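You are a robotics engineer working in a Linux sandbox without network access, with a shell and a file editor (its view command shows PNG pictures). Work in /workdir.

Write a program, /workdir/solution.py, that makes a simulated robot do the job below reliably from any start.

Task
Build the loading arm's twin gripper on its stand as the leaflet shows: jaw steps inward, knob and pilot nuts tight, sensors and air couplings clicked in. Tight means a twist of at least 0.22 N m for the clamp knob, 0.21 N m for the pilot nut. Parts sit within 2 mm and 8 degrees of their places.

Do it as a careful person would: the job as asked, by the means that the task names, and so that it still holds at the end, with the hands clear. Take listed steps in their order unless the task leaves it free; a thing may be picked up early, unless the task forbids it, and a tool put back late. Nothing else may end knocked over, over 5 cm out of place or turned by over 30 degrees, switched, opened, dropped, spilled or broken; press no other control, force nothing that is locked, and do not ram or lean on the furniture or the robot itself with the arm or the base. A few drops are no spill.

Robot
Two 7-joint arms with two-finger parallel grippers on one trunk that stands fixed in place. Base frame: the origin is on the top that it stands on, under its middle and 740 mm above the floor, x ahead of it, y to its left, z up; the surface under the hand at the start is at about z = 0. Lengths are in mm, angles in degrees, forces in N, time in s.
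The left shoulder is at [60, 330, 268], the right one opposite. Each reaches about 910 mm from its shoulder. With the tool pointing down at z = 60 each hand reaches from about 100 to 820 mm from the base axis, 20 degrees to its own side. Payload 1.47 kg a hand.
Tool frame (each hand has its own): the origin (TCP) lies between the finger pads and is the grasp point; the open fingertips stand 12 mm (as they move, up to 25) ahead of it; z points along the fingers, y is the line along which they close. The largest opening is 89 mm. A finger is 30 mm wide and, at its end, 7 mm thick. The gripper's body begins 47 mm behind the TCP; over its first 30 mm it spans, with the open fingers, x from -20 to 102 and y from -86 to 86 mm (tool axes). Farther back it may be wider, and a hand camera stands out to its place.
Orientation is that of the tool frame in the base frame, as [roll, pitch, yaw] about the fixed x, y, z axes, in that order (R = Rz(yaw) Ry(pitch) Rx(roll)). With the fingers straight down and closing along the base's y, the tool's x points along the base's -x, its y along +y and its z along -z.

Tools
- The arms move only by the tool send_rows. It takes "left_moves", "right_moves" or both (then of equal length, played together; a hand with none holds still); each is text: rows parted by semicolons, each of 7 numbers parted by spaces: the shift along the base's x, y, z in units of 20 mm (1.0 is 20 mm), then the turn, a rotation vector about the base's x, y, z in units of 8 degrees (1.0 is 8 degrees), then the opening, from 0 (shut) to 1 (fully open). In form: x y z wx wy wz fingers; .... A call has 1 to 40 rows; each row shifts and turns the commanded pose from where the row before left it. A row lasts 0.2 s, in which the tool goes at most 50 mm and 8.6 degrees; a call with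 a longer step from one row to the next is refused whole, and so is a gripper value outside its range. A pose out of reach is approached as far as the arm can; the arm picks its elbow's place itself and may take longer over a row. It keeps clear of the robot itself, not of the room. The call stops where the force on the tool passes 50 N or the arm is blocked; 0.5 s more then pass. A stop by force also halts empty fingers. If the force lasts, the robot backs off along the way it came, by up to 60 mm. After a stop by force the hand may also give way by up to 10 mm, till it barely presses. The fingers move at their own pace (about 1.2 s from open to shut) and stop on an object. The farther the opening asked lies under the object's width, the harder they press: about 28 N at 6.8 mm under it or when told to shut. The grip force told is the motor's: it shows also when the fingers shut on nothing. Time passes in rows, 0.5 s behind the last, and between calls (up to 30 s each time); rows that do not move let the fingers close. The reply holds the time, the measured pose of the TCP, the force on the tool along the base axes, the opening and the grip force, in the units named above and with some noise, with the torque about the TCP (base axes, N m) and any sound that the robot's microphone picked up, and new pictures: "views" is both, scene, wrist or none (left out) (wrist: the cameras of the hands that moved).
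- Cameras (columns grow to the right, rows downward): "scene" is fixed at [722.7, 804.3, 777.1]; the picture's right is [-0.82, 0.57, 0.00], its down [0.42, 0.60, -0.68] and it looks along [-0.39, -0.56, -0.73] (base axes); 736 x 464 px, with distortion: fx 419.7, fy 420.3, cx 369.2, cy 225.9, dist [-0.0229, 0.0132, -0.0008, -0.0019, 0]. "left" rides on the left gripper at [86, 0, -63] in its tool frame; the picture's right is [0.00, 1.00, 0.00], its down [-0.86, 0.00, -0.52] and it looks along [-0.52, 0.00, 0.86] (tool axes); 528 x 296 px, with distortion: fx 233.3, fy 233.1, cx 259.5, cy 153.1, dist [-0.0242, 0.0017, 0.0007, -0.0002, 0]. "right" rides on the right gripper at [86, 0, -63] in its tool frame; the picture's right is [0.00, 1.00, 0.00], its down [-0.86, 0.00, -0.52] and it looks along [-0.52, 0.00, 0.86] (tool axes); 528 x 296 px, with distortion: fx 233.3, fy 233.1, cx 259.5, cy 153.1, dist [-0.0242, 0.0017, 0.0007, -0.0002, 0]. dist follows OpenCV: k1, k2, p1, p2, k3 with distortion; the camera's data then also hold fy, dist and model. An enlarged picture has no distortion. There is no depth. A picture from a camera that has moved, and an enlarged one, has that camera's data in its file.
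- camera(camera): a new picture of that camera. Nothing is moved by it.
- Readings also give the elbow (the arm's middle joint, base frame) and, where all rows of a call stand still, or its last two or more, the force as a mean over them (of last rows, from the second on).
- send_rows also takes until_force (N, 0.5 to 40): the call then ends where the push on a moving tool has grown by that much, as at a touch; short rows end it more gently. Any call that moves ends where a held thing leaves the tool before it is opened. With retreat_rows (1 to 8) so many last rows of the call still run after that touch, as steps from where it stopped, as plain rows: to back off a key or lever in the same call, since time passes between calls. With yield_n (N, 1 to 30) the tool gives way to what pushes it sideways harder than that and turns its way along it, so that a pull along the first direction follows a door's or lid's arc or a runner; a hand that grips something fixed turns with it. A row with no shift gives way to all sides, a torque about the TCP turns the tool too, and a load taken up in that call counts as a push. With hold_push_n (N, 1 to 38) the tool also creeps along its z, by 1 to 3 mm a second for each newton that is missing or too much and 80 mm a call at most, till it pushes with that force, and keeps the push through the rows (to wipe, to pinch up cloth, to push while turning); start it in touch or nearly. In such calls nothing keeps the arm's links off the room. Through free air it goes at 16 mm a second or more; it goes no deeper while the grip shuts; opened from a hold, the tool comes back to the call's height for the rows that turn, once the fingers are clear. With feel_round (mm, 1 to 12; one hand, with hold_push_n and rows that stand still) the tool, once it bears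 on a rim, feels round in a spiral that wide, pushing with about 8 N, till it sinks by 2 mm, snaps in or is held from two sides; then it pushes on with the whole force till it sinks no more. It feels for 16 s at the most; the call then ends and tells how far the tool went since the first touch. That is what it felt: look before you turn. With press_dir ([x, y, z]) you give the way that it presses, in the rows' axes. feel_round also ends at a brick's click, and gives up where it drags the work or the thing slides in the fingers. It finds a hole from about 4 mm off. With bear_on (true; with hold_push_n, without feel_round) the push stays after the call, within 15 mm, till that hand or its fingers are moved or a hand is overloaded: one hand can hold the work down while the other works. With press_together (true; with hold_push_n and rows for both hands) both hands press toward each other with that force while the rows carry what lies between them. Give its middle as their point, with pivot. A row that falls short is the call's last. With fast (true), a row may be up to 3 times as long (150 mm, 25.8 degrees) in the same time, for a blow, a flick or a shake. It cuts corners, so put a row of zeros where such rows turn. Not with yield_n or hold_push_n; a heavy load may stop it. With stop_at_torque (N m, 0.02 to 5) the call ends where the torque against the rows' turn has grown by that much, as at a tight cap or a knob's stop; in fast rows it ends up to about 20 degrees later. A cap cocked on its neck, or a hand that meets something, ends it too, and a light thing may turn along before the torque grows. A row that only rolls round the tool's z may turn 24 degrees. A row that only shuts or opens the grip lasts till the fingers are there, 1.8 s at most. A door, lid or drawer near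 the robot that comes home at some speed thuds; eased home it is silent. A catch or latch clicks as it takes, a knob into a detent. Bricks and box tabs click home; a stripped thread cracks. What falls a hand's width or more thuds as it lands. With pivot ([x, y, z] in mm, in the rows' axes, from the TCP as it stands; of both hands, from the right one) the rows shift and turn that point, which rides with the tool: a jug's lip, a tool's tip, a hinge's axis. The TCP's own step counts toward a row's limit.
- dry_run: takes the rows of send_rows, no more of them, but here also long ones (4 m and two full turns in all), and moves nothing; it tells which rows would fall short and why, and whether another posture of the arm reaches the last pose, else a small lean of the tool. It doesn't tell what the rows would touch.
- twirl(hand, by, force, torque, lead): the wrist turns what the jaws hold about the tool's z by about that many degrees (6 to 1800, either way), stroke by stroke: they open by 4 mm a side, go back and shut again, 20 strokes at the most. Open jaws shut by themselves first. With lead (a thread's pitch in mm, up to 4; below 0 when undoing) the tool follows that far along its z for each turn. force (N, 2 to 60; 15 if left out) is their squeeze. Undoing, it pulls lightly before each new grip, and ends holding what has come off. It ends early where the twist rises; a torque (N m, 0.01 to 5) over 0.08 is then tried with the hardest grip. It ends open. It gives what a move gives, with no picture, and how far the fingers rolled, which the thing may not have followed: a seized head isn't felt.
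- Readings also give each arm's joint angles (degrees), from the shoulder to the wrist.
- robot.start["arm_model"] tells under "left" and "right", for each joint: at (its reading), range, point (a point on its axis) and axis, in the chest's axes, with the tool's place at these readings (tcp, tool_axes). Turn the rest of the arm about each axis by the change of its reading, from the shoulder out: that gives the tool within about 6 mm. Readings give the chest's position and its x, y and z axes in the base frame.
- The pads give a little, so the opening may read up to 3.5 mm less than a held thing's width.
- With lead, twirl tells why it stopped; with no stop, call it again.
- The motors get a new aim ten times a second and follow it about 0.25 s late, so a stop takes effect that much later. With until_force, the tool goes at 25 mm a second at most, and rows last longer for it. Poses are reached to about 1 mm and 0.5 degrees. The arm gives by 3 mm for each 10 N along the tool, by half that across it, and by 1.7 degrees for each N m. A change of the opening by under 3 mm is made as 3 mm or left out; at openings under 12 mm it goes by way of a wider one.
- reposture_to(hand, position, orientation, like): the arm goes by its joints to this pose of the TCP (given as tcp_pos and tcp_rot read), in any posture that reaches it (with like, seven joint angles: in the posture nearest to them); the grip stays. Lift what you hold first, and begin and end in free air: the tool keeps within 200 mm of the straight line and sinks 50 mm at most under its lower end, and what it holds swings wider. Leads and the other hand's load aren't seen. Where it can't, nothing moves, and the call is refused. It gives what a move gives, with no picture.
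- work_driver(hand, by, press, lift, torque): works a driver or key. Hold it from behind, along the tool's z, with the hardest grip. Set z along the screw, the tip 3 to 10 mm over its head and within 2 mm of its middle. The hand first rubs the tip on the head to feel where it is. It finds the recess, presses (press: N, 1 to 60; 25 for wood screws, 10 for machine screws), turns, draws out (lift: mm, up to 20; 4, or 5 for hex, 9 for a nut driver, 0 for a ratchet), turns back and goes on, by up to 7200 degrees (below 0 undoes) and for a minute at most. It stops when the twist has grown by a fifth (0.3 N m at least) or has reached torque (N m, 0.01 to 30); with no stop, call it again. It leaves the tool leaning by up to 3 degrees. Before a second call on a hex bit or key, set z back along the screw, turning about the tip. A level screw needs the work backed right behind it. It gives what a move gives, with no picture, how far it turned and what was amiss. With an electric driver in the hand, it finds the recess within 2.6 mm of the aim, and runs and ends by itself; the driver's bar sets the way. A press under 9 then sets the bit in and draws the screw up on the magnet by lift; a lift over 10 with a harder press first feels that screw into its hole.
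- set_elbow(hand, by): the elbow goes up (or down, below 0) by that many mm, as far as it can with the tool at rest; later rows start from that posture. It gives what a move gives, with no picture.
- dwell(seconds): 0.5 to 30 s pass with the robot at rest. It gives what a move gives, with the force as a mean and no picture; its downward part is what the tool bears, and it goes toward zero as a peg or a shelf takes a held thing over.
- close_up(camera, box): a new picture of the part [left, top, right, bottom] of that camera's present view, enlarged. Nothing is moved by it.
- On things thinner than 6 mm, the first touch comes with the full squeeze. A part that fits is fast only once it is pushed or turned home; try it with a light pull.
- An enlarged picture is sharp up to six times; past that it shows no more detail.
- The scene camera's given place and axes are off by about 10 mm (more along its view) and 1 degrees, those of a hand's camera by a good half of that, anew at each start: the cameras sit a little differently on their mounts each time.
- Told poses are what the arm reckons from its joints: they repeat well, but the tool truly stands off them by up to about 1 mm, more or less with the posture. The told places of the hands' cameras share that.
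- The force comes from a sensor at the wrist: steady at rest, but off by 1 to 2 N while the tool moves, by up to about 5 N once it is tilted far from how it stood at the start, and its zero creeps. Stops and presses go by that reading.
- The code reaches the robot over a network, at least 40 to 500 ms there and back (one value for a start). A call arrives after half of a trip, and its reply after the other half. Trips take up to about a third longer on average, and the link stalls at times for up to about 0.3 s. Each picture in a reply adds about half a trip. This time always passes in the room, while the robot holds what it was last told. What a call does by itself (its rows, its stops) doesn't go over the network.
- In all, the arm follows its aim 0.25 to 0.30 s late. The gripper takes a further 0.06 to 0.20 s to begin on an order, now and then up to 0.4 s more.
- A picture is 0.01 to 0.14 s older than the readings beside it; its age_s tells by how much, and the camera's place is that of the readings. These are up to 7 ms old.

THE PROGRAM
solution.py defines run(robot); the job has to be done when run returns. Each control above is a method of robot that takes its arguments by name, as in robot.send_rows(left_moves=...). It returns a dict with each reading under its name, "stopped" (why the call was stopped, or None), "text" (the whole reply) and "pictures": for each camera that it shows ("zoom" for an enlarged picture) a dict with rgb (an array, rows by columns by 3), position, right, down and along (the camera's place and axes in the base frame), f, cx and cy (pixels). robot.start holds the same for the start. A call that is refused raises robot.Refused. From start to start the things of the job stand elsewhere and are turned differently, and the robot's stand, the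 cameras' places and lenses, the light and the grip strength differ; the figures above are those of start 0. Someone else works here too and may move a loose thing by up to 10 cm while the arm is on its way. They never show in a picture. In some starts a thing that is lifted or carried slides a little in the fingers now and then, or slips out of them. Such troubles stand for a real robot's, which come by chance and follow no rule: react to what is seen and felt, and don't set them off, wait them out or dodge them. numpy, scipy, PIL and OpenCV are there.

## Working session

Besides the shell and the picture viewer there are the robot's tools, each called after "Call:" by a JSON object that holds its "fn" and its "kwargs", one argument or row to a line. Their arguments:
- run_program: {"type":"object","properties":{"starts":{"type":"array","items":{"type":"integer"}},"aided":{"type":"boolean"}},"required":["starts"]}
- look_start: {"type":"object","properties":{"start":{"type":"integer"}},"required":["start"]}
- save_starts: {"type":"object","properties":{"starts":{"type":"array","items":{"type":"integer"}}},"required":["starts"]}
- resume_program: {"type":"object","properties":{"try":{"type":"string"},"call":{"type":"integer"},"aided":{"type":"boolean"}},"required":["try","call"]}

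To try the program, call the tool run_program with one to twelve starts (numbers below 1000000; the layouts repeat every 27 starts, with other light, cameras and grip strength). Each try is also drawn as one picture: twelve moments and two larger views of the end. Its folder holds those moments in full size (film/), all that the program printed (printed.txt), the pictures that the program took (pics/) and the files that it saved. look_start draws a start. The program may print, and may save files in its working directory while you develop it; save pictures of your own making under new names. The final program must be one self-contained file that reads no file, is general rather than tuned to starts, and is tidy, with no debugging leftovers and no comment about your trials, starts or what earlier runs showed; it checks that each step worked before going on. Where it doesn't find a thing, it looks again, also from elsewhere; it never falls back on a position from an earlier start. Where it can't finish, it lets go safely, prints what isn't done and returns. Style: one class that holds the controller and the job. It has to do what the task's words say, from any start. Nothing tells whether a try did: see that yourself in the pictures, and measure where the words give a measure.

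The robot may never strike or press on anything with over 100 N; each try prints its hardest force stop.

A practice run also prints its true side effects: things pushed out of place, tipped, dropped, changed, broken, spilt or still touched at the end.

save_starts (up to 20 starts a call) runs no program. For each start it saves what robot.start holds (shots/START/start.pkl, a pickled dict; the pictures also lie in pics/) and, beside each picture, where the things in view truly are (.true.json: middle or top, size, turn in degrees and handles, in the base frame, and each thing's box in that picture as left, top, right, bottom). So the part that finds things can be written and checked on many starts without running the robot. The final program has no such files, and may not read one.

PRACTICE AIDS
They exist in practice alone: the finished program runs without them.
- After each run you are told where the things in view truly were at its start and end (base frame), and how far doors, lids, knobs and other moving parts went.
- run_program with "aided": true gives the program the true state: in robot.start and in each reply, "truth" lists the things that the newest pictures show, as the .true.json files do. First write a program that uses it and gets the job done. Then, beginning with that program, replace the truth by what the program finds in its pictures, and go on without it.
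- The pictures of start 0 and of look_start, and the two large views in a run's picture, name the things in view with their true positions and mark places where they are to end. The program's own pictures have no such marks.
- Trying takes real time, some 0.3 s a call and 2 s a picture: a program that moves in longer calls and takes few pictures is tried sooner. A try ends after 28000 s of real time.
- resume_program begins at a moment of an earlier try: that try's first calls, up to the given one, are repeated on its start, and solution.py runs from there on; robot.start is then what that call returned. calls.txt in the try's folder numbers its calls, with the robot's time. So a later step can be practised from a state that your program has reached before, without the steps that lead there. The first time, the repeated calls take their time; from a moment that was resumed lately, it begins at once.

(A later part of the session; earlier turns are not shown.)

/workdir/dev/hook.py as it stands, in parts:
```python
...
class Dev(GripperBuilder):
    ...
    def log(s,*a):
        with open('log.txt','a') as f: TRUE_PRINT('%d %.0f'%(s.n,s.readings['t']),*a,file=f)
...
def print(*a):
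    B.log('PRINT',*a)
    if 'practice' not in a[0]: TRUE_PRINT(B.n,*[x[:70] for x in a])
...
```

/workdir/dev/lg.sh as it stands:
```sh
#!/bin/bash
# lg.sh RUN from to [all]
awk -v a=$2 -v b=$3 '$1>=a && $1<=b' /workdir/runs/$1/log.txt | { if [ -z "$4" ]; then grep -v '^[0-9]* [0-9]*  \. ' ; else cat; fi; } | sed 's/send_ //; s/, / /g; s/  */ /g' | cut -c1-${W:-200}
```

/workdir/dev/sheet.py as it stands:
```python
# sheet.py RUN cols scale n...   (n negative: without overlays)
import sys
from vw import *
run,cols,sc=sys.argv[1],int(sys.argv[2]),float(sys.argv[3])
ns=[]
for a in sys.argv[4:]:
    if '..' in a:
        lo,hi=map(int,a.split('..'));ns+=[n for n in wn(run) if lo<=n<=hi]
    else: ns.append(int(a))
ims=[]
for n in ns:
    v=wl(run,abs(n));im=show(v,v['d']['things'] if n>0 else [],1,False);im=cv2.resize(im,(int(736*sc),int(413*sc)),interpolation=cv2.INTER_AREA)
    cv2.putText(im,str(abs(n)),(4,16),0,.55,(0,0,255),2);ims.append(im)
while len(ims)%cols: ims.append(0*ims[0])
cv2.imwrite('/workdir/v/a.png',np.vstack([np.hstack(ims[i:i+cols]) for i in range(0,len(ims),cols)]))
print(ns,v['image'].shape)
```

Call:
{"fn": "run_program", "kwargs": {
  "starts": [0,2,3,4,6,7,8,10,11,13,14],
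  "aided": true
}}

```text
start 0: the program ran to its end; ended at 1601 s after 544 calls; force stops 0; side effects: grip cover1 is still touched; picture: runs/019_start0/film.png
truly, at the start (base frame, mm): carrier bar middle [445.0, 119.0, 55.0], turned 43.0 degrees; gripper body middle [392.0, 383.0, 18.0], turned 23.0 degrees; wedge piston middle [705.0, 358.0, 23.0], turned -174.0 degrees; jaw cover middle [640.0, 296.0, 12.0], turned 132.0 degrees; stepped jaw middle [241.0, 255.0, 15.0], turned -127.0 degrees; stepped jaw middle [366.0, -135.0, 15.0], turned -35.0 degrees; stepped jaw middle [323.0, -251.0, 15.0], turned -180.0 degrees; gripper body middle [318.0, 303.0, 18.0], turned -87.0 degrees; wedge piston middle [516.0, 381.0, 23.0], turned 125.0 degrees; jaw cover middle [583.0, 548.0, 12.0], turned 61.0 degrees; stepped jaw middle [77.0, -57.0, 15.0], turned 92.0 degrees; stepped jaw middle [197.0, 216.0, 15.0], turned 92.0 degrees; stepped jaw middle [314.0, -170.0, 15.0], turned -127.0 degrees; clamp knob middle [100.0, -204.0, 16.0], turned 79.0 degrees; pilot nut middle [24.0, -175.0, 11.0], turned -10.0 degrees; jaw sensor middle [327.0, -73.0, 7.0], turned -145.0 degrees
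truly, at the end (base frame, mm): carrier bar middle [368.0, 198.0, 71.0], turned -135.0 degrees; gripper body middle [308.0, 140.0, 58.0], turned -16.0 degrees; wedge piston middle [705.0, 358.0, 23.0], turned -174.0 degrees; jaw cover middle [429.0, 257.0, 88.0], turned 161.0 degrees; stepped jaw middle [241.0, 255.0, 15.0], turned -127.0 degrees; stepped jaw middle [366.0, -135.0, 15.0], turned -35.0 degrees; stepped jaw middle [323.0, -251.0, 15.0], turned -180.0 degrees; gripper body middle [430.0, 256.0, 58.0], turned -135.0 degrees; wedge piston middle [516.0, 381.0, 23.0], turned 125.0 degrees; jaw cover middle [308.0, 136.0, 88.0], turned -47.0 degrees; stepped jaw middle [77.0, -57.0, 15.0], turned 92.0 degrees; stepped jaw middle [197.0, 216.0, 15.0], turned 92.0 degrees; stepped jaw middle [314.0, -170.0, 15.0], turned -127.0 degrees; clamp knob middle [368.0, 198.0, 56.0], turned -165.0 degrees; pilot nut middle [24.0, -175.0, 11.0], turned -10.0 degrees; jaw sensor middle [482.0, 290.0, 52.0], turned 46.0 degrees
378 Setback: the fingers do not get round the sensor as planned.
468 Setback: the fingers do not get round the cover as planned.
544 Not fitted: cover, nut, coupling, sensor, piston, piston, jaw, jaw, ja
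built 8 () t 1601.1 real 4205 cpu 298 MB 290

start 2: the program ran to its end; ended at 1527 s after 534 calls; force stops 0; side effects: grip coupling1 is still touched; picture: runs/019_start2/film.png
truly, at the start (base frame, mm): carrier bar middle [467.0, 170.0, 55.0], turned -135.0 degrees; gripper body middle [756.0, 409.0, 18.0], turned -168.0 degrees; wedge piston middle [378.0, 463.0, 23.0], turned -165.0 degrees; jaw cover middle [570.0, 395.0, 12.0], turned -57.0 degrees; stepped jaw middle [271.0, 320.0, 15.0], turned -56.0 degrees; stepped jaw middle [240.0, 378.0, 15.0], turned 66.0 degrees; gripper body middle [420.0, 534.0, 18.0], turned -118.0 degrees; wedge piston middle [360.0, 160.0, 23.0], turned 173.0 degrees; jaw cover middle [660.0, 347.0, 12.0], turned 85.0 degrees; stepped jaw middle [335.0, 363.0, 15.0], turned 157.0 degrees; stepped jaw middle [332.0, -42.0, 15.0], turned -156.0 degrees; stepped jaw middle [201.0, 270.0, 15.0], turned -178.0 degrees; clamp knob middle [94.0, 80.0, 16.0], turned 35.0 degrees; pilot nut middle [201.0, -97.0, 11.0], turned 98.0 degrees; jaw sensor middle [201.0, 187.0, 7.0], turned 91.0 degrees; air coupling middle [303.0, -120.0, 8.0], turned -89.0 degrees
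truly, at the end (base frame, mm): carrier bar middle [368.0, 268.0, 71.0], turned -135.0 degrees; gripper body middle [305.0, 207.0, 58.0], turned 105.0 degrees; wedge piston middle [378.0, 463.0, 23.0], turned -165.0 degrees; jaw cover middle [430.0, 328.0, 88.0], turned -12.0 degrees; stepped jaw middle [271.0, 320.0, 15.0], turned -56.0 degrees; stepped jaw middle [240.0, 378.0, 15.0], turned 66.0 degrees; gripper body middle [430.0, 327.0, 58.0], turned -135.0 degrees; wedge piston middle [360.0, 160.0, 23.0], turned 173.0 degrees; jaw cover middle [308.0, 208.0, 88.0], turned 54.0 degrees; stepped jaw middle [335.0, 363.0, 15.0], turned 157.0 degrees; stepped jaw middle [332.0, -42.0, 15.0], turned -156.0 degrees; stepped jaw middle [201.0, 270.0, 15.0], turned -178.0 degrees; clamp knob middle [368.0, 269.0, 56.0], turned -134.0 degrees; pilot nut middle [308.0, 208.0, 111.0], turned -97.0 degrees; jaw sensor middle [201.0, 187.0, 7.0], turned 91.0 degrees; air coupling middle [250.0, -104.0, 8.0], turned 2.0 degrees
184 Setback: the body has slid in the fingers.
198 Setback: the body slipped out of the fingers.
359 Setback: the nut slipped out of the fingers.
390 Setback: the nut slipped out of the fingers.
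534 Not fitted: coupling, coupling, sensor, sensor, piston, piston, jaw, j
built 8 () t 1527.3 real 4202 cpu 279 MB 306

start 3: the program ran to its end; ended at 1976 s after 849 calls; force stops 0; side effects: grip nut1 is still touched; picture: runs/019_start3/film.png
truly, at the start (base frame, mm): carrier bar middle [467.0, -170.0, 55.0], turned -45.0 degrees; gripper body middle [199.0, -365.0, 18.0], turned 107.0 degrees; wedge piston middle [306.0, 25.0, 23.0], turned 37.0 degrees; jaw cover middle [230.0, 44.0, 12.0], turned -101.0 degrees; stepped jaw middle [626.0, -226.0, 15.0], turned -71.0 degrees; stepped jaw middle [757.0, -359.0, 15.0], turned 25.0 degrees; stepped jaw middle [538.0, -374.0, 15.0], turned -177.0 degrees; gripper body middle [156.0, -210.0, 18.0], turned 43.0 degrees; wedge piston middle [202.0, -119.0, 23.0], turned -140.0 degrees; jaw cover middle [201.0, 134.0, 12.0], turned -5.0 degrees; stepped jaw middle [423.0, -209.0, 15.0], turned 83.0 degrees; stepped jaw middle [355.0, -533.0, 15.0], turned -25.0 degrees; stepped jaw middle [837.0, -184.0, 15.0], turned -179.0 degrees; clamp knob middle [804.0, -495.0, 16.0], turned 23.0 degrees; pilot nut middle [313.0, -398.0, 11.0], turned 177.0 degrees; jaw sensor middle [443.0, -476.0, 7.0], turned 170.0 degrees
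truly, at the end (base frame, mm): carrier bar middle [368.0, -269.0, 71.0], turned -45.0 degrees; gripper body middle [429.0, -331.0, 58.0], turned -165.0 degrees; wedge piston middle [306.0, 25.0, 23.0], turned 37.0 degrees; jaw cover middle [308.0, -208.0, 88.0], turned -110.0 degrees; stepped jaw middle [626.0, -226.0, 15.0], turned -71.0 degrees; stepped jaw middle [757.0, -359.0, 15.0], turned 25.0 degrees; stepped jaw middle [538.0, -374.0, 15.0], turned -177.0 degrees; gripper body middle [306.0, -208.0, 58.0], turned 75.0 degrees; wedge piston middle [202.0, -119.0, 23.0], turned -140.0 degrees; jaw cover middle [201.0, 134.0, 12.0], turned -5.0 degrees; stepped jaw middle [423.0, -209.0, 15.0], turned 83.0 degrees; stepped jaw middle [355.0, -533.0, 15.0], turned -25.0 degrees; stepped jaw middle [837.0, -184.0, 15.0], turned -179.0 degrees; clamp knob middle [368.0, -269.0, 56.0], turned -176.0 degrees; pilot nut middle [322.0, -370.0, 14.0], turned 162.0 degrees; jaw sensor middle [443.0, -476.0, 7.0], turned 170.0 degrees
849 Not fitted: nut, coupling, sensor, cover, nut, coupling, sensor, pisto
built 5 () t 1976.2 real 4203 cpu 482 MB 611

start 4: the program ran to its end; ended at 1768 s after 745 calls; force stops 0; side effects: none; picture: runs/019_start4/film.png
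truly, at the start (base frame, mm): carrier bar middle [533.0, 83.0, 50.0], turned -134.0 degrees; gripper body middle [504.0, 385.0, 18.0], turned 47.0 degrees; wedge piston middle [523.0, 524.0, 23.0], turned 39.0 degrees; jaw cover middle [601.0, 277.0, 12.0], turned 138.0 degrees; stepped jaw middle [392.0, 125.0, 15.0], turned 118.0 degrees; stepped jaw middle [150.0, 231.0, 15.0], turned 70.0 degrees; stepped jaw middle [384.0, -243.0, 15.0], turned 84.0 degrees; gripper body middle [319.0, 319.0, 18.0], turned 45.0 degrees; wedge piston middle [409.0, 359.0, 23.0], turned 127.0 degrees; jaw cover middle [759.0, 211.0, 12.0], turned -104.0 degrees; stepped jaw middle [490.0, 217.0, 15.0], turned 72.0 degrees; stepped jaw middle [117.0, -93.0, 15.0], turned 42.0 degrees; stepped jaw middle [347.0, -44.0, 15.0], turned -37.0 degrees; clamp knob middle [352.0, -178.0, 16.0], turned -102.0 degrees; pilot nut middle [272.0, -126.0, 11.0], turned 150.0 degrees; jaw sensor middle [134.0, 171.0, 7.0], turned 142.0 degrees
truly, at the end (base frame, mm): carrier bar middle [368.0, 198.0, 71.0], turned -135.0 degrees; gripper body middle [309.0, 140.0, 58.0], turned -15.0 degrees; wedge piston middle [523.0, 524.0, 23.0], turned 39.0 degrees; jaw cover middle [429.0, 258.0, 88.0], turned 134.0 degrees; stepped jaw middle [392.0, 125.0, 15.0], turned 118.0 degrees; stepped jaw middle [150.0, 231.0, 15.0], turned 70.0 degrees; stepped jaw middle [384.0, -243.0, 15.0], turned 84.0 degrees; gripper body middle [426.0, 258.0, 58.0], turned 105.0 degrees; wedge piston middle [409.0, 359.0, 23.0], turned 127.0 degrees; jaw cover middle [640.0, 227.0, 12.0], turned 14.0 degrees; stepped jaw middle [490.0, 217.0, 15.0], turned 72.0 degrees; stepped jaw middle [117.0, -93.0, 15.0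], turned 42.0 degrees; stepped jaw middle [347.0, -44.0, 15.0], turned -37.0 degrees; clamp knob middle [368.0, 198.0, 56.0], turned -127.0 degrees; pilot nut middle [272.0, -126.0, 11.0], turned 150.0 degrees; jaw sensor middle [134.0, 171.0, 7.0], turned 142.0 degrees
419 Setback: no body can be got.
583 Setback: the fingers do not get round the body as planned.
745 Not fitted: cover, nut, nut, coupling, coupling, sensor, sensor, pisto
built 5 () t 1767.6 real 4202 cpu 763 MB 219

start 6: the program ran to its end; ended at 1841 s after 823 calls; force stops 0; side effects: none; picture: runs/019_start6/film.png
truly, at the start (base frame, mm): carrier bar middle [467.0, 170.0, 55.0], turned -135.0 degrees; wedge piston middle [557.0, 511.0, 23.0], turned 118.0 degrees; jaw cover middle [633.0, 493.0, 12.0], turned 55.0 degrees; stepped jaw middle [301.0, -220.0, 15.0], turned 177.0 degrees; stepped jaw middle [343.0, -177.0, 15.0], turned -138.0 degrees; stepped jaw middle [237.0, 122.0, 15.0], turned -101.0 degrees; gripper body middle [458.0, 446.0, 18.0], turned -100.0 degrees; wedge piston middle [531.0, 372.0, 23.0], turned 53.0 degrees; jaw cover middle [797.0, 271.0, 12.0], turned 2.0 degrees; stepped jaw middle [329.0, 123.0, 15.0], turned -123.0 degrees; stepped jaw middle [438.0, 217.0, 15.0], turned -153.0 degrees; stepped jaw middle [218.0, 23.0, 15.0], turned -123.0 degrees; clamp knob middle [331.0, -20.0, 16.0], turned 105.0 degrees; pilot nut middle [474.0, 86.0, 11.0], turned -25.0 degrees; jaw sensor middle [507.0, 280.0, 7.0], turned -69.0 degrees; air coupling middle [137.0, 103.0, 8.0], turned -73.0 degrees
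truly, at the end (base frame, mm): carrier bar middle [368.0, 268.0, 71.0], turned -135.0 degrees; gripper body middle [425.0, 328.0, 58.0], turned 105.0 degrees; wedge piston middle [308.0, 208.0, 75.0], turned -8.0 degrees; jaw cover middle [633.0, 493.0, 12.0], turned 55.0 degrees; stepped jaw middle [493.0, 571.0, 6.0], turned -104.0 degrees; stepped jaw middle [326.0, 190.0, 81.0], turned -45.0 degrees; stepped jaw middle [479.0, 270.0, 5.0], turned 145.0 degrees; gripper body middle [309.0, 211.0, 58.0], turned -15.0 degrees; wedge piston middle [428.0, 329.0, 75.0], turned 37.0 degrees; jaw cover middle [797.0, 271.0, 12.0], turned 2.0 degrees; stepped jaw middle [445.0, 311.0, 81.0], turned -45.0 degrees; stepped jaw middle [404.0, 323.0, 81.0], turned -164.0 degrees; clamp knob middle [368.0, 269.0, 56.0], turned -5.0 degrees; pilot nut middle [474.0, 86.0, 11.0], turned -25.0 degrees; jaw sensor middle [507.0, 281.0, 8.0], turned -63.0 degrees; air coupling middle [137.0, 103.0, 8.0], turned -73.0 degrees
218 Setback: the piston slipped out of the fingers.
248 Setback: the piston slipped out of the fingers.
709 Setback: the fingers do not get round the jaw as planned.
744 Setback: the fingers do not get round the jaw as planned.
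800 Setback: the jaw slipped out of the fingers.
823 Not fitted: jaw, jaw, cover, cover, nut, nut, coupling, coupling, sens
built 10 () t 1841.2 real 4202 cpu 421 MB 285

start 7: the program ran to its end; ended at 1877 s after 793 calls; force stops 1, the hardest at 50 N; side effects: none; picture: runs/019_start7/film.png
truly, at the start (base frame, mm): carrier bar middle [467.0, -170.0, 55.0], turned -45.0 degrees; gripper body middle [176.0, -232.0, 18.0], turned -90.0 degrees; wedge piston middle [47.0, -102.0, 23.0], turned -73.0 degrees; jaw cover middle [280.0, 23.0, 12.0], turned -174.0 degrees; stepped jaw middle [729.0, -226.0, 15.0], turned -117.0 degrees; stepped jaw middle [256.0, -499.0, 15.0], turned 104.0 degrees; stepped jaw middle [552.0, -372.0, 15.0], turned 121.0 degrees; gripper body middle [367.0, -383.0, 18.0], turned -20.0 degrees; wedge piston middle [186.0, -20.0, 23.0], turned 124.0 degrees; jaw cover middle [175.0, 136.0, 12.0], turned 20.0 degrees; stepped jaw middle [548.0, -478.0, 15.0], turned -71.0 degrees; stepped jaw middle [648.0, -267.0, 15.0], turned 140.0 degrees; stepped jaw middle [349.0, -494.0, 15.0], turned 164.0 degrees; clamp knob middle [802.0, -271.0, 16.0], turned 76.0 degrees; pilot nut middle [616.0, -545.0, 11.0], turned 127.0 degrees; jaw sensor middle [764.0, -369.0, 7.0], turned -32.0 degrees
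truly, at the end (base frame, mm): carrier bar middle [368.0, -269.0, 71.0], turned -45.0 degrees; jaw cover middle [280.0, 23.0, 12.0], turned -174.0 degrees; stepped jaw middle [504.0, -615.0, 15.0], turned 90.0 degrees; stepped jaw middle [427.0, -278.0, 25.0], turned 24.0 degrees; gripper body middle [309.0, -207.0, 58.0], turned -45.0 degrees; stepped jaw middle [314.0, -233.0, 81.0], turned -74.0 degrees; stepped jaw middle [446.0, -311.0, 81.0], turned 45.0 degrees; clamp knob middle [368.0, -269.0, 56.0], turned -102.0 degrees; pilot nut middle [616.0, -545.0, 11.0], turned 127.0 degrees; jaw sensor middle [764.0, -369.0, 7.0], turned -32.0 degrees; air coupling middle [353.0, -556.0, 8.0], turned -57.0 degrees; pilot nut middle [506.0, -504.0, 11.0], turned 43.0 degrees; jaw sensor middle [447.0, -228.0, 7.0], turned -175.0 degrees; air coupling middle [721.0, -294.0, 8.0], turned 83.0 degrees
395 Setback: the jaw stands proud of its seat.
551 Setback: the fingers do not get round the jaw as planned.
793 Not fitted: jaw, jaw, cover, cover, nut, nut, coupling, coupling, sens
built 10 () t 1877.1 real 4203 cpu 386 MB 294

start 8: the program ran to its end; ended at 1707 s after 733 calls; force stops 0; side effects: none; picture: runs/019_start8/film.png
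truly, at the start (base frame, mm): carrier bar middle [440.0, 223.0, 50.0], turned 45.0 degrees; gripper body middle [383.0, 620.0, 18.0], turned -83.0 degrees; wedge piston middle [481.0, 522.0, 23.0], turned 73.0 degrees; jaw cover middle [677.0, 459.0, 12.0], turned -23.0 degrees; stepped jaw middle [365.0, 378.0, 15.0], turned 35.0 degrees; stepped jaw middle [62.0, -159.0, 15.0], turned 57.0 degrees; stepped jaw middle [282.0, 4.0, 15.0], turned -109.0 degrees; gripper body middle [517.0, 441.0, 18.0], turned 86.0 degrees; wedge piston middle [617.0, 288.0, 23.0], turned 122.0 degrees; jaw cover middle [231.0, 476.0, 12.0], turned 70.0 degrees; stepped jaw middle [-8.0, -160.0, 15.0], turned -19.0 degrees; stepped jaw middle [37.0, 125.0, 15.0], turned 144.0 degrees; stepped jaw middle [447.0, 93.0, 15.0], turned 18.0 degrees; clamp knob middle [127.0, 102.0, 16.0], turned -126.0 degrees; pilot nut middle [514.0, 124.0, 11.0], turned 43.0 degrees; jaw sensor middle [156.0, -8.0, 7.0], turned -73.0 degrees
truly, at the end (base frame, mm): carrier bar middle [333.0, 233.0, 71.0], turned -135.0 degrees; gripper body middle [274.0, 171.0, 58.0], turned -135.0 degrees; wedge piston middle [481.0, 522.0, 23.0], turned 73.0 degrees; jaw cover middle [274.0, 172.0, 88.0], turned -46.0 degrees; stepped jaw middle [365.0, 378.0, 15.0], turned 35.0 degrees; stepped jaw middle [62.0, -159.0, 15.0], turned 57.0 degrees; stepped jaw middle [282.0, 4.0, 15.0], turned -109.0 degrees; gripper body middle [390.0, 293.0, 58.0], turned 105.0 degrees; wedge piston middle [617.0, 288.0, 23.0], turned 122.0 degrees; jaw cover middle [393.0, 293.0, 88.0], turned 22.0 degrees; stepped jaw middle [-8.0, -160.0, 15.0], turned -19.0 degrees; stepped jaw middle [37.0, 125.0, 15.0], turned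 144.0 degrees; stepped jaw middle [447.0, 93.0, 15.0], turned 18.0 degrees; clamp knob middle [332.0, 233.0, 56.0], turned -24.0 degrees; pilot nut middle [546.0, 120.0, 16.0], turned 17.0 degrees; jaw sensor middle [446.0, 326.0, 52.0], turned -71.0 degrees
467 Setback: the sensor slipped out of the fingers.
733 Not fitted: nut, nut, piston, piston, jaw, jaw, jaw, jaw, jaw, jaw.
built 10 () t 1707.0 real 4507 cpu 332 MB 308

start 10: the program ran to its end; ended at 1789 s after 974 calls; force stops 0; side effects: pressed on wallx- with the arm or base; picture: runs/019_start10/film.png
truly, at the start (base frame, mm): carrier bar middle [467.0, 99.0, 55.0], turned -135.0 degrees; gripper body middle [797.0, 231.0, 18.0], turned -153.0 degrees; wedge piston middle [287.0, 334.0, 23.0], turned 83.0 degrees; jaw cover middle [571.0, 530.0, 12.0], turned -122.0 degrees; stepped jaw middle [395.0, 113.0, 15.0], turned 41.0 degrees; stepped jaw middle [269.0, 230.0, 15.0], turned -118.0 degrees; stepped jaw middle [50.0, 96.0, 15.0], turned -79.0 degrees; gripper body middle [624.0, 352.0, 18.0], turned -31.0 degrees; wedge piston middle [723.0, 398.0, 23.0], turned 151.0 degrees; jaw cover middle [658.0, 472.0, 12.0], turned 33.0 degrees; stepped jaw middle [205.0, -3.0, 15.0], turned 32.0 degrees; stepped jaw middle [294.0, 4.0, 15.0], turned 38.0 degrees; clamp knob middle [102.0, -45.0, 16.0], turned -100.0 degrees; pilot nut middle [303.0, -63.0, 11.0], turned 136.0 degrees; jaw sensor middle [362.0, -101.0, 7.0], turned -121.0 degrees; air coupling middle [121.0, -130.0, 8.0], turned -179.0 degrees
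truly, at the end (base frame, mm): carrier bar middle [368.0, 198.0, 71.0], turned -135.0 degrees; gripper body middle [310.0, 136.0, 58.0], turned -135.0 degrees; wedge piston middle [287.0, 334.0, 23.0], turned 83.0 degrees; jaw cover middle [428.0, 260.0, 88.0], turned -150.0 degrees; stepped jaw middle [395.0, 113.0, 15.0], turned 41.0 degrees; stepped jaw middle [269.0, 230.0, 15.0], turned -118.0 degrees; stepped jaw middle [50.0, 96.0, 15.0], turned -79.0 degrees; gripper body middle [429.0, 261.0, 58.0], turned -15.0 degrees; wedge piston middle [723.0, 398.0, 23.0], turned 151.0 degrees; jaw cover middle [658.0, 472.0, 12.0], turned 33.0 degrees; stepped jaw middle [96.0, 39.0, 15.0], turned 21.0 degrees; stepped jaw middle [205.0, -3.0, 15.0], turned 32.0 degrees; stepped jaw middle [294.0, 4.0, 15.0], turned 38.0 degrees; clamp knob middle [16.0, -209.0, 17.0], turned -123.0 degrees; pilot nut middle [282.0, -151.0, 11.0], turned 174.0 degrees; jaw sensor middle [362.0, -101.0, 7.0], turned -121.0 degrees
184 Setback: the knob cannot be set down as planned.
239 Setback: the right arm finds no way to rest.
638 Setback: no knob is found that can be taken.
640 Setback: no knob is found that can be taken.
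642 Setback: no knob is found that can be taken.
644 Setback: no knob is found that can be taken.
646 Setback: no knob is found that can be taken.
648 Setback: no knob is found that can be taken.
650 Setback: no knob is found that can be taken.
974 Not fitted: nut, coupling, sensor, cover, nut, coupling, sensor, pisto
built 5 ((1, 'knob'),) t 1788.9 real 4202 cpu 614 MB 583

start 11: the program ran to its end; ended at 1720 s after 616 calls; force stops 0; side effects: grip nut1 is still touched; picture: runs/019_start11/film.png
truly, at the start (base frame, mm): carrier bar middle [467.0, 99.0, 55.0], turned -135.0 degrees; gripper body middle [599.0, 373.0, 18.0], turned 104.0 degrees; wedge piston middle [441.0, 555.0, 23.0], turned -128.0 degrees; jaw cover middle [826.0, 255.0, 12.0], turned 97.0 degrees; stepped jaw middle [225.0, 27.0, 15.0], turned -77.0 degrees; stepped jaw middle [68.0, 229.0, 15.0], turned -30.0 degrees; gripper body middle [747.0, 443.0, 18.0], turned 78.0 degrees; wedge piston middle [300.0, 394.0, 23.0], turned 152.0 degrees; jaw cover middle [444.0, 453.0, 12.0], turned -12.0 degrees; stepped jaw middle [221.0, 328.0, 15.0], turned -46.0 degrees; stepped jaw middle [260.0, 1.0, 15.0], turned 87.0 degrees; stepped jaw middle [274.0, -149.0, 15.0], turned 50.0 degrees; clamp knob middle [330.0, 56.0, 16.0], turned -14.0 degrees; pilot nut middle [329.0, -135.0, 11.0], turned 35.0 degrees; jaw sensor middle [190.0, 183.0, 7.0], turned 15.0 degrees; air coupling middle [207.0, 273.0, 8.0], turned 89.0 degrees
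truly, at the end (base frame, mm): carrier bar middle [368.0, 198.0, 71.0], turned -135.0 degrees; gripper body middle [426.0, 257.0, 58.0], turned 105.0 degrees; wedge piston middle [441.0, 555.0, 23.0], turned -128.0 degrees; jaw cover middle [309.0, 137.0, 88.0], turned -13.0 degrees; stepped jaw middle [68.0, 229.0, 15.0], turned -30.0 degrees; gripper body middle [308.0, 140.0, 58.0], turned -15.0 degrees; wedge piston middle [300.0, 394.0, 23.0], turned 152.0 degrees; jaw cover middle [429.0, 258.0, 88.0], turned -40.0 degrees; stepped jaw middle [221.0, 328.0, 15.0], turned -46.0 degrees; stepped jaw middle [260.0, 1.0, 15.0], turned 87.0 degrees; stepped jaw middle [274.0, -149.0, 15.0], turned 50.0 degrees; clamp knob middle [368.0, 198.0, 56.0], turned -163.0 degrees; jaw sensor middle [482.0, 290.0, 52.0], turned -12.0 degrees; air coupling middle [541.0, 591.0, 8.0], turned 126.0 degrees; pilot nut middle [424.0, 425.0, 78.0], turned -28.0 degrees; air coupling middle [254.0, 106.0, 49.0], turned -168.0 degrees
135 Setback: the body has slid in the fingers.
616 Not fitted: nut, coupling, sensor, piston, piston, jaw, jaw, jaw, jaw,
built 9 () t 1720.1 real 4203 cpu 302 MB 283

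start 13: the program ran to its end; ended at 1502 s after 536 calls; force stops 0; side effects: grip coupling1 is still touched; picture: runs/019_start13/film.png
truly, at the start (base frame, mm): carrier bar middle [467.0, 99.0, 55.0], turned -135.0 degrees; gripper body middle [317.0, 314.0, 18.0], turned -123.0 degrees; wedge piston middle [450.0, 465.0, 23.0], turned -53.0 degrees; jaw cover middle [514.0, 502.0, 12.0], turned -40.0 degrees; stepped jaw middle [357.0, -207.0, 15.0], turned 147.0 degrees; stepped jaw middle [157.0, 198.0, 15.0], turned -20.0 degrees; stepped jaw middle [103.0, -2.0, 15.0], turned 37.0 degrees; gripper body middle [644.0, 475.0, 18.0], turned 172.0 degrees; wedge piston middle [481.0, 422.0, 23.0], turned 42.0 degrees; jaw cover middle [639.0, 283.0, 12.0], turned 133.0 degrees; stepped jaw middle [181.0, -33.0, 15.0], turned 93.0 degrees; stepped jaw middle [319.0, -81.0, 15.0], turned 140.0 degrees; stepped jaw middle [140.0, -124.0, 15.0], turned 111.0 degrees; clamp knob middle [163.0, 52.0, 16.0], turned 1.0 degrees; pilot nut middle [275.0, 3.0, 11.0], turned 144.0 degrees; jaw sensor middle [238.0, 241.0, 7.0], turned -49.0 degrees
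truly, at the end (base frame, mm): carrier bar middle [367.0, 198.0, 71.0], turned -135.0 degrees; gripper body middle [430.0, 256.0, 58.0], turned -135.0 degrees; wedge piston middle [450.0, 465.0, 23.0], turned -53.0 degrees; jaw cover middle [309.0, 137.0, 88.0], turned -70.0 degrees; stepped jaw middle [157.0, 198.0, 15.0], turned -20.0 degrees; stepped jaw middle [103.0, -2.0, 15.0], turned 37.0 degrees; gripper body middle [305.0, 137.0, 58.0], turned 105.0 degrees; wedge piston middle [481.0, 422.0, 23.0], turned 42.0 degrees; jaw cover middle [429.0, 258.0, 88.0], turned 163.0 degrees; stepped jaw middle [319.0, -81.0, 15.0], turned 140.0 degrees; stepped jaw middle [140.0, -124.0, 15.0], turned 111.0 degrees; clamp knob middle [368.0, 198.0, 56.0], turned -73.0 degrees; pilot nut middle [427.0, 258.0, 111.0], turned 15.0 degrees; jaw sensor middle [238.0, 241.0, 7.0], turned -49.0 degrees; air coupling middle [460.0, 312.0, 49.0], turned -79.0 degrees; pilot nut middle [307.0, 138.0, 111.0], turned 155.0 degrees
161 Setback: the fingers do not get round the body as planned.
536 Not fitted: coupling, sensor, sensor, piston, piston, jaw, jaw, jaw, j
built 9 () t 1502.1 real 4202 cpu 300 MB 592

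start 14: the program ran to its end; ended at 1688 s after 836 calls; force stops 0; side effects: none; picture: runs/019_start14/film.png
truly, at the start (base frame, mm): carrier bar middle [467.0, -170.0, 55.0], turned -45.0 degrees; gripper body middle [222.0, -276.0, 18.0], turned 47.0 degrees; wedge piston middle [356.0, 73.0, 23.0], turned -149.0 degrees; jaw cover middle [166.0, 58.0, 12.0], turned 125.0 degrees; stepped jaw middle [646.0, -300.0, 15.0], turned -96.0 degrees; stepped jaw middle [262.0, -457.0, 15.0], turned -169.0 degrees; stepped jaw middle [792.0, -433.0, 15.0], turned 72.0 degrees; gripper body middle [67.0, -160.0, 18.0], turned 10.0 degrees; wedge piston middle [381.0, 4.0, 23.0], turned 39.0 degrees; jaw cover middle [209.0, -73.0, 12.0], turned -28.0 degrees; stepped jaw middle [333.0, -145.0, 15.0], turned -10.0 degrees; stepped jaw middle [220.0, -399.0, 15.0], turned 101.0 degrees; stepped jaw middle [626.0, -230.0, 15.0], turned 92.0 degrees; clamp knob middle [756.0, -350.0, 16.0], turned -162.0 degrees; pilot nut middle [484.0, -99.0, 11.0], turned 29.0 degrees; jaw sensor middle [545.0, -453.0, 7.0], turned 52.0 degrees
truly, at the end (base frame, mm): carrier bar middle [368.0, -269.0, 71.0], turned -45.0 degrees; gripper body middle [430.0, -327.0, 58.0], turned -45.0 degrees; wedge piston middle [428.0, -329.0, 75.0], turned 177.0 degrees; jaw cover middle [166.0, 58.0, 12.0], turned 125.0 degrees; stepped jaw middle [315.0, -233.0, 81.0], turned -75.0 degrees; stepped jaw middle [284.0, -203.0, 81.0], turned 165.0 degrees; stepped jaw middle [446.0, -311.0, 81.0], turned 45.0 degrees; gripper body middle [310.0, -207.0, 58.0], turned -45.0 degrees; wedge piston middle [308.0, -209.0, 75.0], turned -15.0 degrees; jaw cover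 middle [209.0, -73.0, 12.0], turned -28.0 degrees; stepped jaw middle [287.0, 10.0, 6.0], turned -156.0 degrees; stepped jaw middle [405.0, -322.0, 81.0], turned 165.0 degrees; stepped jaw middle [326.0, -191.0, 81.0], turned 45.0 degrees; clamp knob middle [368.0, -269.0, 56.0], turned -38.0 degrees; pilot nut middle [484.0, -99.0, 11.0], turned 29.0 degrees; jaw sensor middle [545.0, -453.0, 7.0], turned 52.0 degrees
350 Setback: the fingers do not get round the jaw as planned.
399 Setback: the jaw has slid in the fingers.
536 Setback: the jaw slipped out of the fingers.
590 Setback: the fingers do not get round the jaw as planned.
641 Setback: the jaw slipped out of the fingers.
691 Setback: the jaw slipped out of the fingers.
816 Setback: the jaw slipped out of the fingers.
836 Not fitted: jaw, cover, cover, nut, nut, coupling, coupling, sensor, s
built 11 () t 1683.8 real 4200 cpu 433 MB 299
```

```bash
cd /workdir; cat > dev/ev.py <<'EOF'
import sys,re,glob
for run in sorted(glob.glob('runs/%s*'%sys.argv[1]),key=lambda r:int(r.split('start')[1])):
    out=[];cur=None;last=None
    for l in open(run+'/log.txt'):
        w=l.split()
        if len(w)<3 or not w[0].isdigit(): continue
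        if w[2]=='STEP':
            if w[3]!=last: cur=[];out.append((w[0],w[4],cur))
            last=w[3]
        elif cur is not None:
            c={'DROP':'|D','SEARCH':'s' if w[2]=='SEARCH' and int(w[4])<300 else 'S','STUDY':'y','DRAG':'R','REGAIN':'G' if 'True' in l else '','GRASP':'m' if 'move' in l else 'g','INSPECT':'?' if 'None' in l else '','NOWAY':'n','FAIL':'FAIL','CAL':'C'}.get(w[2],'')
            if w[2]=='PRINT' and 'practice' not in l and 'Setback' in l: c='|L' if 'slipped' in l else '!'
            cur.append(c)
    print(run[5:],' '.join('%s@%s:%s'%(k,n,''.join(c)) for n,k,c in out if ''.join(c) not in('g','mg','sg')))
EOF
./py dev/ev.py 019
```

```text
019_start0 knob@89:smg nut@187:g|Dsyg coupling@244:m|DsynnCnnnnmg sensor@371:g!snym|Dsnnnyg cover@460:g!syg|Dsyg
019_start2 knob@99:syg body@149:g|DgG body@174:g!g|Lsyg nut@274:yg|Dsyg nut@351:g|Lsnnnyg|Lsnyg coupling@445:nyym|Dsymg
019_start3 knob@95:smg body@147:?symg|Dsyg body@243:m|Dsymg cover@309:g|DgG|DgG nut@350:g|DsyyySyyy?snnyyyCSyyySnynnynSyySnnyyyg
019_start4 knob@86:sg|DgG body@123:?sy?sy?sy?sy?sy?sy?sy?sy?sy?!sy?sy?sy?syg body@575:g!sy?syg cover@667:g|Dsyg cover@728:g|D
019_start6 piston@178:g|Dsyg|Lsym|Lsnymg|DgG jaw@312:g|Dsyg jaw@392:g|Dsyg|Dsyg jaw@493:mg|Dsnnymm|Dsnnymg jaw@643:mg|Dsnym!sym!snnymm|Ls
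019_start7 knob@98:s?symg piston@220:g|DgG|DgG piston@261:g|DgG jaw@290:g|Dsyg jaw@350:g|DgG|DgG!g jaw@422:g|Dsyg|Dsnyg jaw@523:g|Dg!ssyyyyg jaw@646:mm|Dsyynnnym|Dsyym
019_start8 knob@91:syg coupling@173:g|Dsymg coupling@252:m|Dsymg sensor@320:g|Dsnnyg sensor@378:?snnym|Dsnnymg|Lsyg cover@511:g|DgG cover@539:g|Dsyg|Dsyg nut@627:yg|Dsnyyymg
019_start10 knob@91:sg|DsCymnnnnnnnnnn!nsynnyn!SyySnnyySyyySyySynnyy!!!!!!!FAIL body@652:yg body@685:m|Dsyg cover@744:g|DgG nut@779:ySyyg|DsyyynnnnS
019_start11 body@123:g!g cover@175:g|Dsyg coupling@250:m|Dsym|Dsnnymg sensor@369:mg|DgG cover@413:?syRsyRsyRsym|Dsym|Dsymg nut@604:m
019_start13 body@153:g!syg nut@235:g|Dsynnnnyyg nut@319:Snyg|DgG coupling@407:m|Dsym|Dsymg coupling@529:m
019_start14 body@159:mg|Dsyg piston@227:g|Dsyg piston@276:g|Dsyg jaw@329:g|Dg!ssyg!g jaw@459:m|Dsyg jaw@510:mg|Lsyg|Dg!ssyg|Lsymg|Lsymg jaw@749:m|Dsymm|Ls
```

```bash
cd /workdir && W=260 dev/lg.sh 019_start4 120 200; W=260 dev/lg.sh 019_start4 520 670
```

```text
123 375 STEP 2 body real 930 cpu 94
127 382 INSPECT body[ -51 -117 18] y179 t0 e0.68 c0.98 <T 3 t0> -> None body[-229 -33 18] y-178 t0 e0.64 c0.63 <T 3 t0>
139 392 SEARCH left 113 from 127 cpu 10 {'rack': 1 'rest': 1 'body': 2 'piston': 2 'jaw': 6 'cover': 2 'nut': 2 'coupling': 2 'sensor': 2}
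139 392 body[-229 -33 18] y-178 t0 e0.64 c0.63 <T 3 t0>; body[ -50 -117 18] y179 t0 e0.67 c0.94? <T 3 t0>
152 421 STUDY from 139 cpu 31 body[ -50 -117 18] y179 t0 e0.67 c0.94? <T 3 t0> => body[-229 -33 18] y-178 t0 e0.64 c0.63 <T 3 t0>; body[ -50 -117 18] y179 t0 e0.67 c0.94 <T 3 t0>
152 421 CHOOSE cpu 41
156 457 INSPECT body[ -50 -117 18] y179 t0 e0.67 c0.94 <T 3 t0> -> None body[-229 -33 18] y-178 t0 e0.64 c0.63 <T 3 t0>
168 468 SEARCH left 113 from 156 cpu 10 {'rack': 1 'rest': 1 'body': 2 'piston': 2 'jaw': 6 'cover': 2 'nut': 2 'coupling': 2 'sensor': 2}
168 468 body[ -50 -118 18] y179 t0 e0.65 c0.87? <T 2 t0>; body[-229 -33 18] y-178 t0 e0.59 c0.53 <T 3 t0>
178 490 STUDY from 168 cpu 27 body[ -50 -118 18] y179 t0 e0.65 c0.87? <T 2 t0> => body[-229 -33 18] y-178 t0 e0.59 c0.53 <T 3 t0>; body[ -51 -118 19] y179 t0 e0.57 c0.38 <T 3 t0>
178 490 CHOOSE cpu 38
182 524 INSPECT body[ -51 -118 19] y179 t0 e0.57 c0.38 <T 3 t0> -> None body[-229 -33 18] y-178 t0 e0.59 c0.53 <T 3 t0>
195 537 SEARCH left 113 from 182 cpu 6 {'rack': 1 'rest': 1 'body': 2 'piston': 2 'jaw': 6 'cover': 2 'nut': 2 'coupling': 2 'sensor': 2}
195 537 body[-229 -33 18] y-178 t0 e0.59 c0.53 <T 3 t0>; body[ -50 -118 18] y179 t0 e0.65 c0.83? <T 2 t0>
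520 1277 STUDY from 506 cpu 32 body[ -51 -118 18] y179 t0 e0.63 c0.43? <T 2 t0> => body[-229 -33 18] y-178 t0 e0.60 c0.73 <T 3 t0>; body[ -51 -118 18] y179 t0 e0.63 c0.43 <T 2 t0>
520 1277 CHOOSE cpu 39
526 1316 INSPECT body[ -51 -118 18] y179 t0 e0.63 c0.43 <T 2 t0> -> None body[-229 -33 18] y-178 t0 e0.60 c0.73 <T 3 t0>
543 1336 SEARCH left 113 from 526 cpu 6 {'rack': 1 'rest': 1 'body': 2 'piston': 2 'jaw': 6 'cover': 2 'nut': 2 'coupling': 2 'sensor': 2}
543 1336 body[ -50 -118 18] y179 t0 e0.72 c0.98? <T 2 t0>; body[-229 -33 18] y-178 t0 e0.61 c0.78 <T 3 t0>
557 1362 STUDY from 543 cpu 35 body[ -50 -118 18] y179 t0 e0.72 c0.98? <T 2 t0> => body[-229 -33 18] y-178 t0 e0.61 c0.78 <T 3 t0>; body[ -50 -118 18] y179 t0 e0.72 c0.98 <T 2 t0>
557 1362 CHOOSE cpu 42
561 1395 INSPECT body[ -50 -118 18] y179 t0 e0.72 c0.98 <T 2 t0> -> body[ -51 -118 18] y179 t0 e0.53 c-0.04 <T 2 t0>
561 1395 GRASP left body direct cost 5 lean 0 open 68 w58 [314.7 322.4 39.2]
569 1419 HELD [-0.4 -0. -0.4] [-0. 0.1 0.1] 0.59
569 1419 STAND [ 0.51 -0.13 0.13] 0.06
570 1423 SEAT [421.1 256.2 79. ] lean 0
575 1435 STAND [ 0.32 -0.25 0.32] 0.09
575 1435 CHECK body 0
575 1435 STEP 3 body real 3394 cpu 638
579 1439 INSPECT body[-229 -33 18] y-178 t0 e0.61 c0.78 <T 3 t0> -> body[-228 -34 18] y-178 t0 e0.55 c0.25 <T 2 t0>
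579 1439 GRASP left body direct cost 7 lean 0 open 68 w58 [511.5 385.1 39.2]
583 1452 PRINT Setback: the fingers do not get round the body as planned.
585 1455 STEP 3 body real 3441 cpu 644
602 1471 SEARCH left 112 from 585 cpu 22 {'rack': 1 'rest': 1 'body': 1 'piston': 2 'jaw': 6 'cover': 2 'nut': 2 'coupling': 2 'sensor': 2}
602 1471 body[-228 -34 18] y-178 t0 e0.55 c0.25? <T 61 t0>
614 1504 STUDY from 602 cpu 8 body[-228 -34 18] y-178 t0 e0.55 c0.25? <T 61 t0> => body[-228 -34 18] y-178 t0 e0.55 c0.25 <T 61 t0>
614 1504 CHOOSE cpu 30
618 1515 INSPECT body[-228 -34 18] y-178 t0 e0.55 c0.25 <T 61 t0> -> None body[-221 29 18] y-178 t0 e0.62 c0.70? <T 3 t0>
635 1536 SEARCH left 112 from 618 cpu 13 {'rack': 1 'rest': 1 'body': 1 'piston': 2 'jaw': 6 'cover': 2 'nut': 2 'coupling': 2 'sensor': 2}
635 1536 body[-221 29 18] y-178 t0 e0.62 c0.70? <T 3 t0>
649 1565 STUDY from 635 cpu 35 body[-221 29 18] y-178 t0 e0.62 c0.70? <T 3 t0> => body[-220 30 18] y-178 t0 e0.45 c0.63 <T 3 t0>
649 1565 CHOOSE cpu 48
653 1598 INSPECT body[-220 30 18] y-178 t0 e0.45 c0.63 <T 3 t0> -> body[-219 29 18] y-179 t0 e0.57 c0.39 <T 3 t0>
653 1598 GRASP left body direct cost 4 lean 0 open 68 w58 [549.5 334.5 39.2]
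661 1621 HELD [-0.4 -0. -0.5] [-0. 0.2 -0.3] 0.55
661 1621 STAND [0.36 0.19 0.82] 0.04
662 1624 SEAT [313. 132.5 79.8] lean 0
667 1636 STAND [0.3 0.11 0.67] 0.05
667 1636 CHECK body 0
667 1636 STEP 4 cover real 3891 cpu 734
```

```bash
cd /workdir && W=200 dev/lg.sh 019_start4 576 586 all; ./py dev/sheet.py 019_start4 3 0.7 127 156 561 579 -579 590..602 618
```

```text
577 1438 . 6 [512.3 385. 100.3] F [-0.5 -1.0 -0.1] w 88.4 J3 -136 J7 18 
578 1439 . set_e 1 {'by': 250} [512.2 385. 100.3] F [-0.5 -0.8 -0.1] w 88.4 J3 -136 J7 18 ['left OOR: row 1']
579 1439 INSPECT body[-229 -33 18] y-178 t0 e0.61 c0.78 <T 3 t0> -> body[-228 -34 18] y-178 t0 e0.55 c0.25 <T 2 t0>
579 1439 GRASP left body direct cost 7 lean 0 open 68 w58 [511.5 385.1 39.2]
580 1446 . 5 [511.7 385.1 94.1] F [-0.2 -0.5 0.0] w 67.7 J3 -136 J7 18 
581 1448 . 11 {'until_force': 7} [512. 384.6 55. ] F [-1.0 -0.2 1.5] w 67.7 J3 -138 J7 24 ['stopped in row 10 (left hand): force']
582 1449 . 1 [512.3 385.1 55. ] F [-1.7 -1.4 2.5] w 68.0 J3 -138 J7 24 
583 1452 . 4 {'until_force': 15} [511.1 384.9 93.3] F [-0.4 -0.6 -0.2] w 67.7 J3 -133 J7 20 
583 1452 PRINT Setback: the fingers do not get round the body as planned.
584 1453 . 1 [510.9 385. 93. ] F [-0.5 -0.7 -0.1] w 75.6 J3 -133 J7 20 
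585 1455 . 6 [511. 385.2 165. ] F [-0.9 -0.6 -0.3] w 75.6 J3 -127 J7 11 
585 1455 STEP 3 body real 3441 cpu 644
[127, 156, 561, 579, -579, 590, 594, 595, 601, 602, 618] (296, 528, 3)
```

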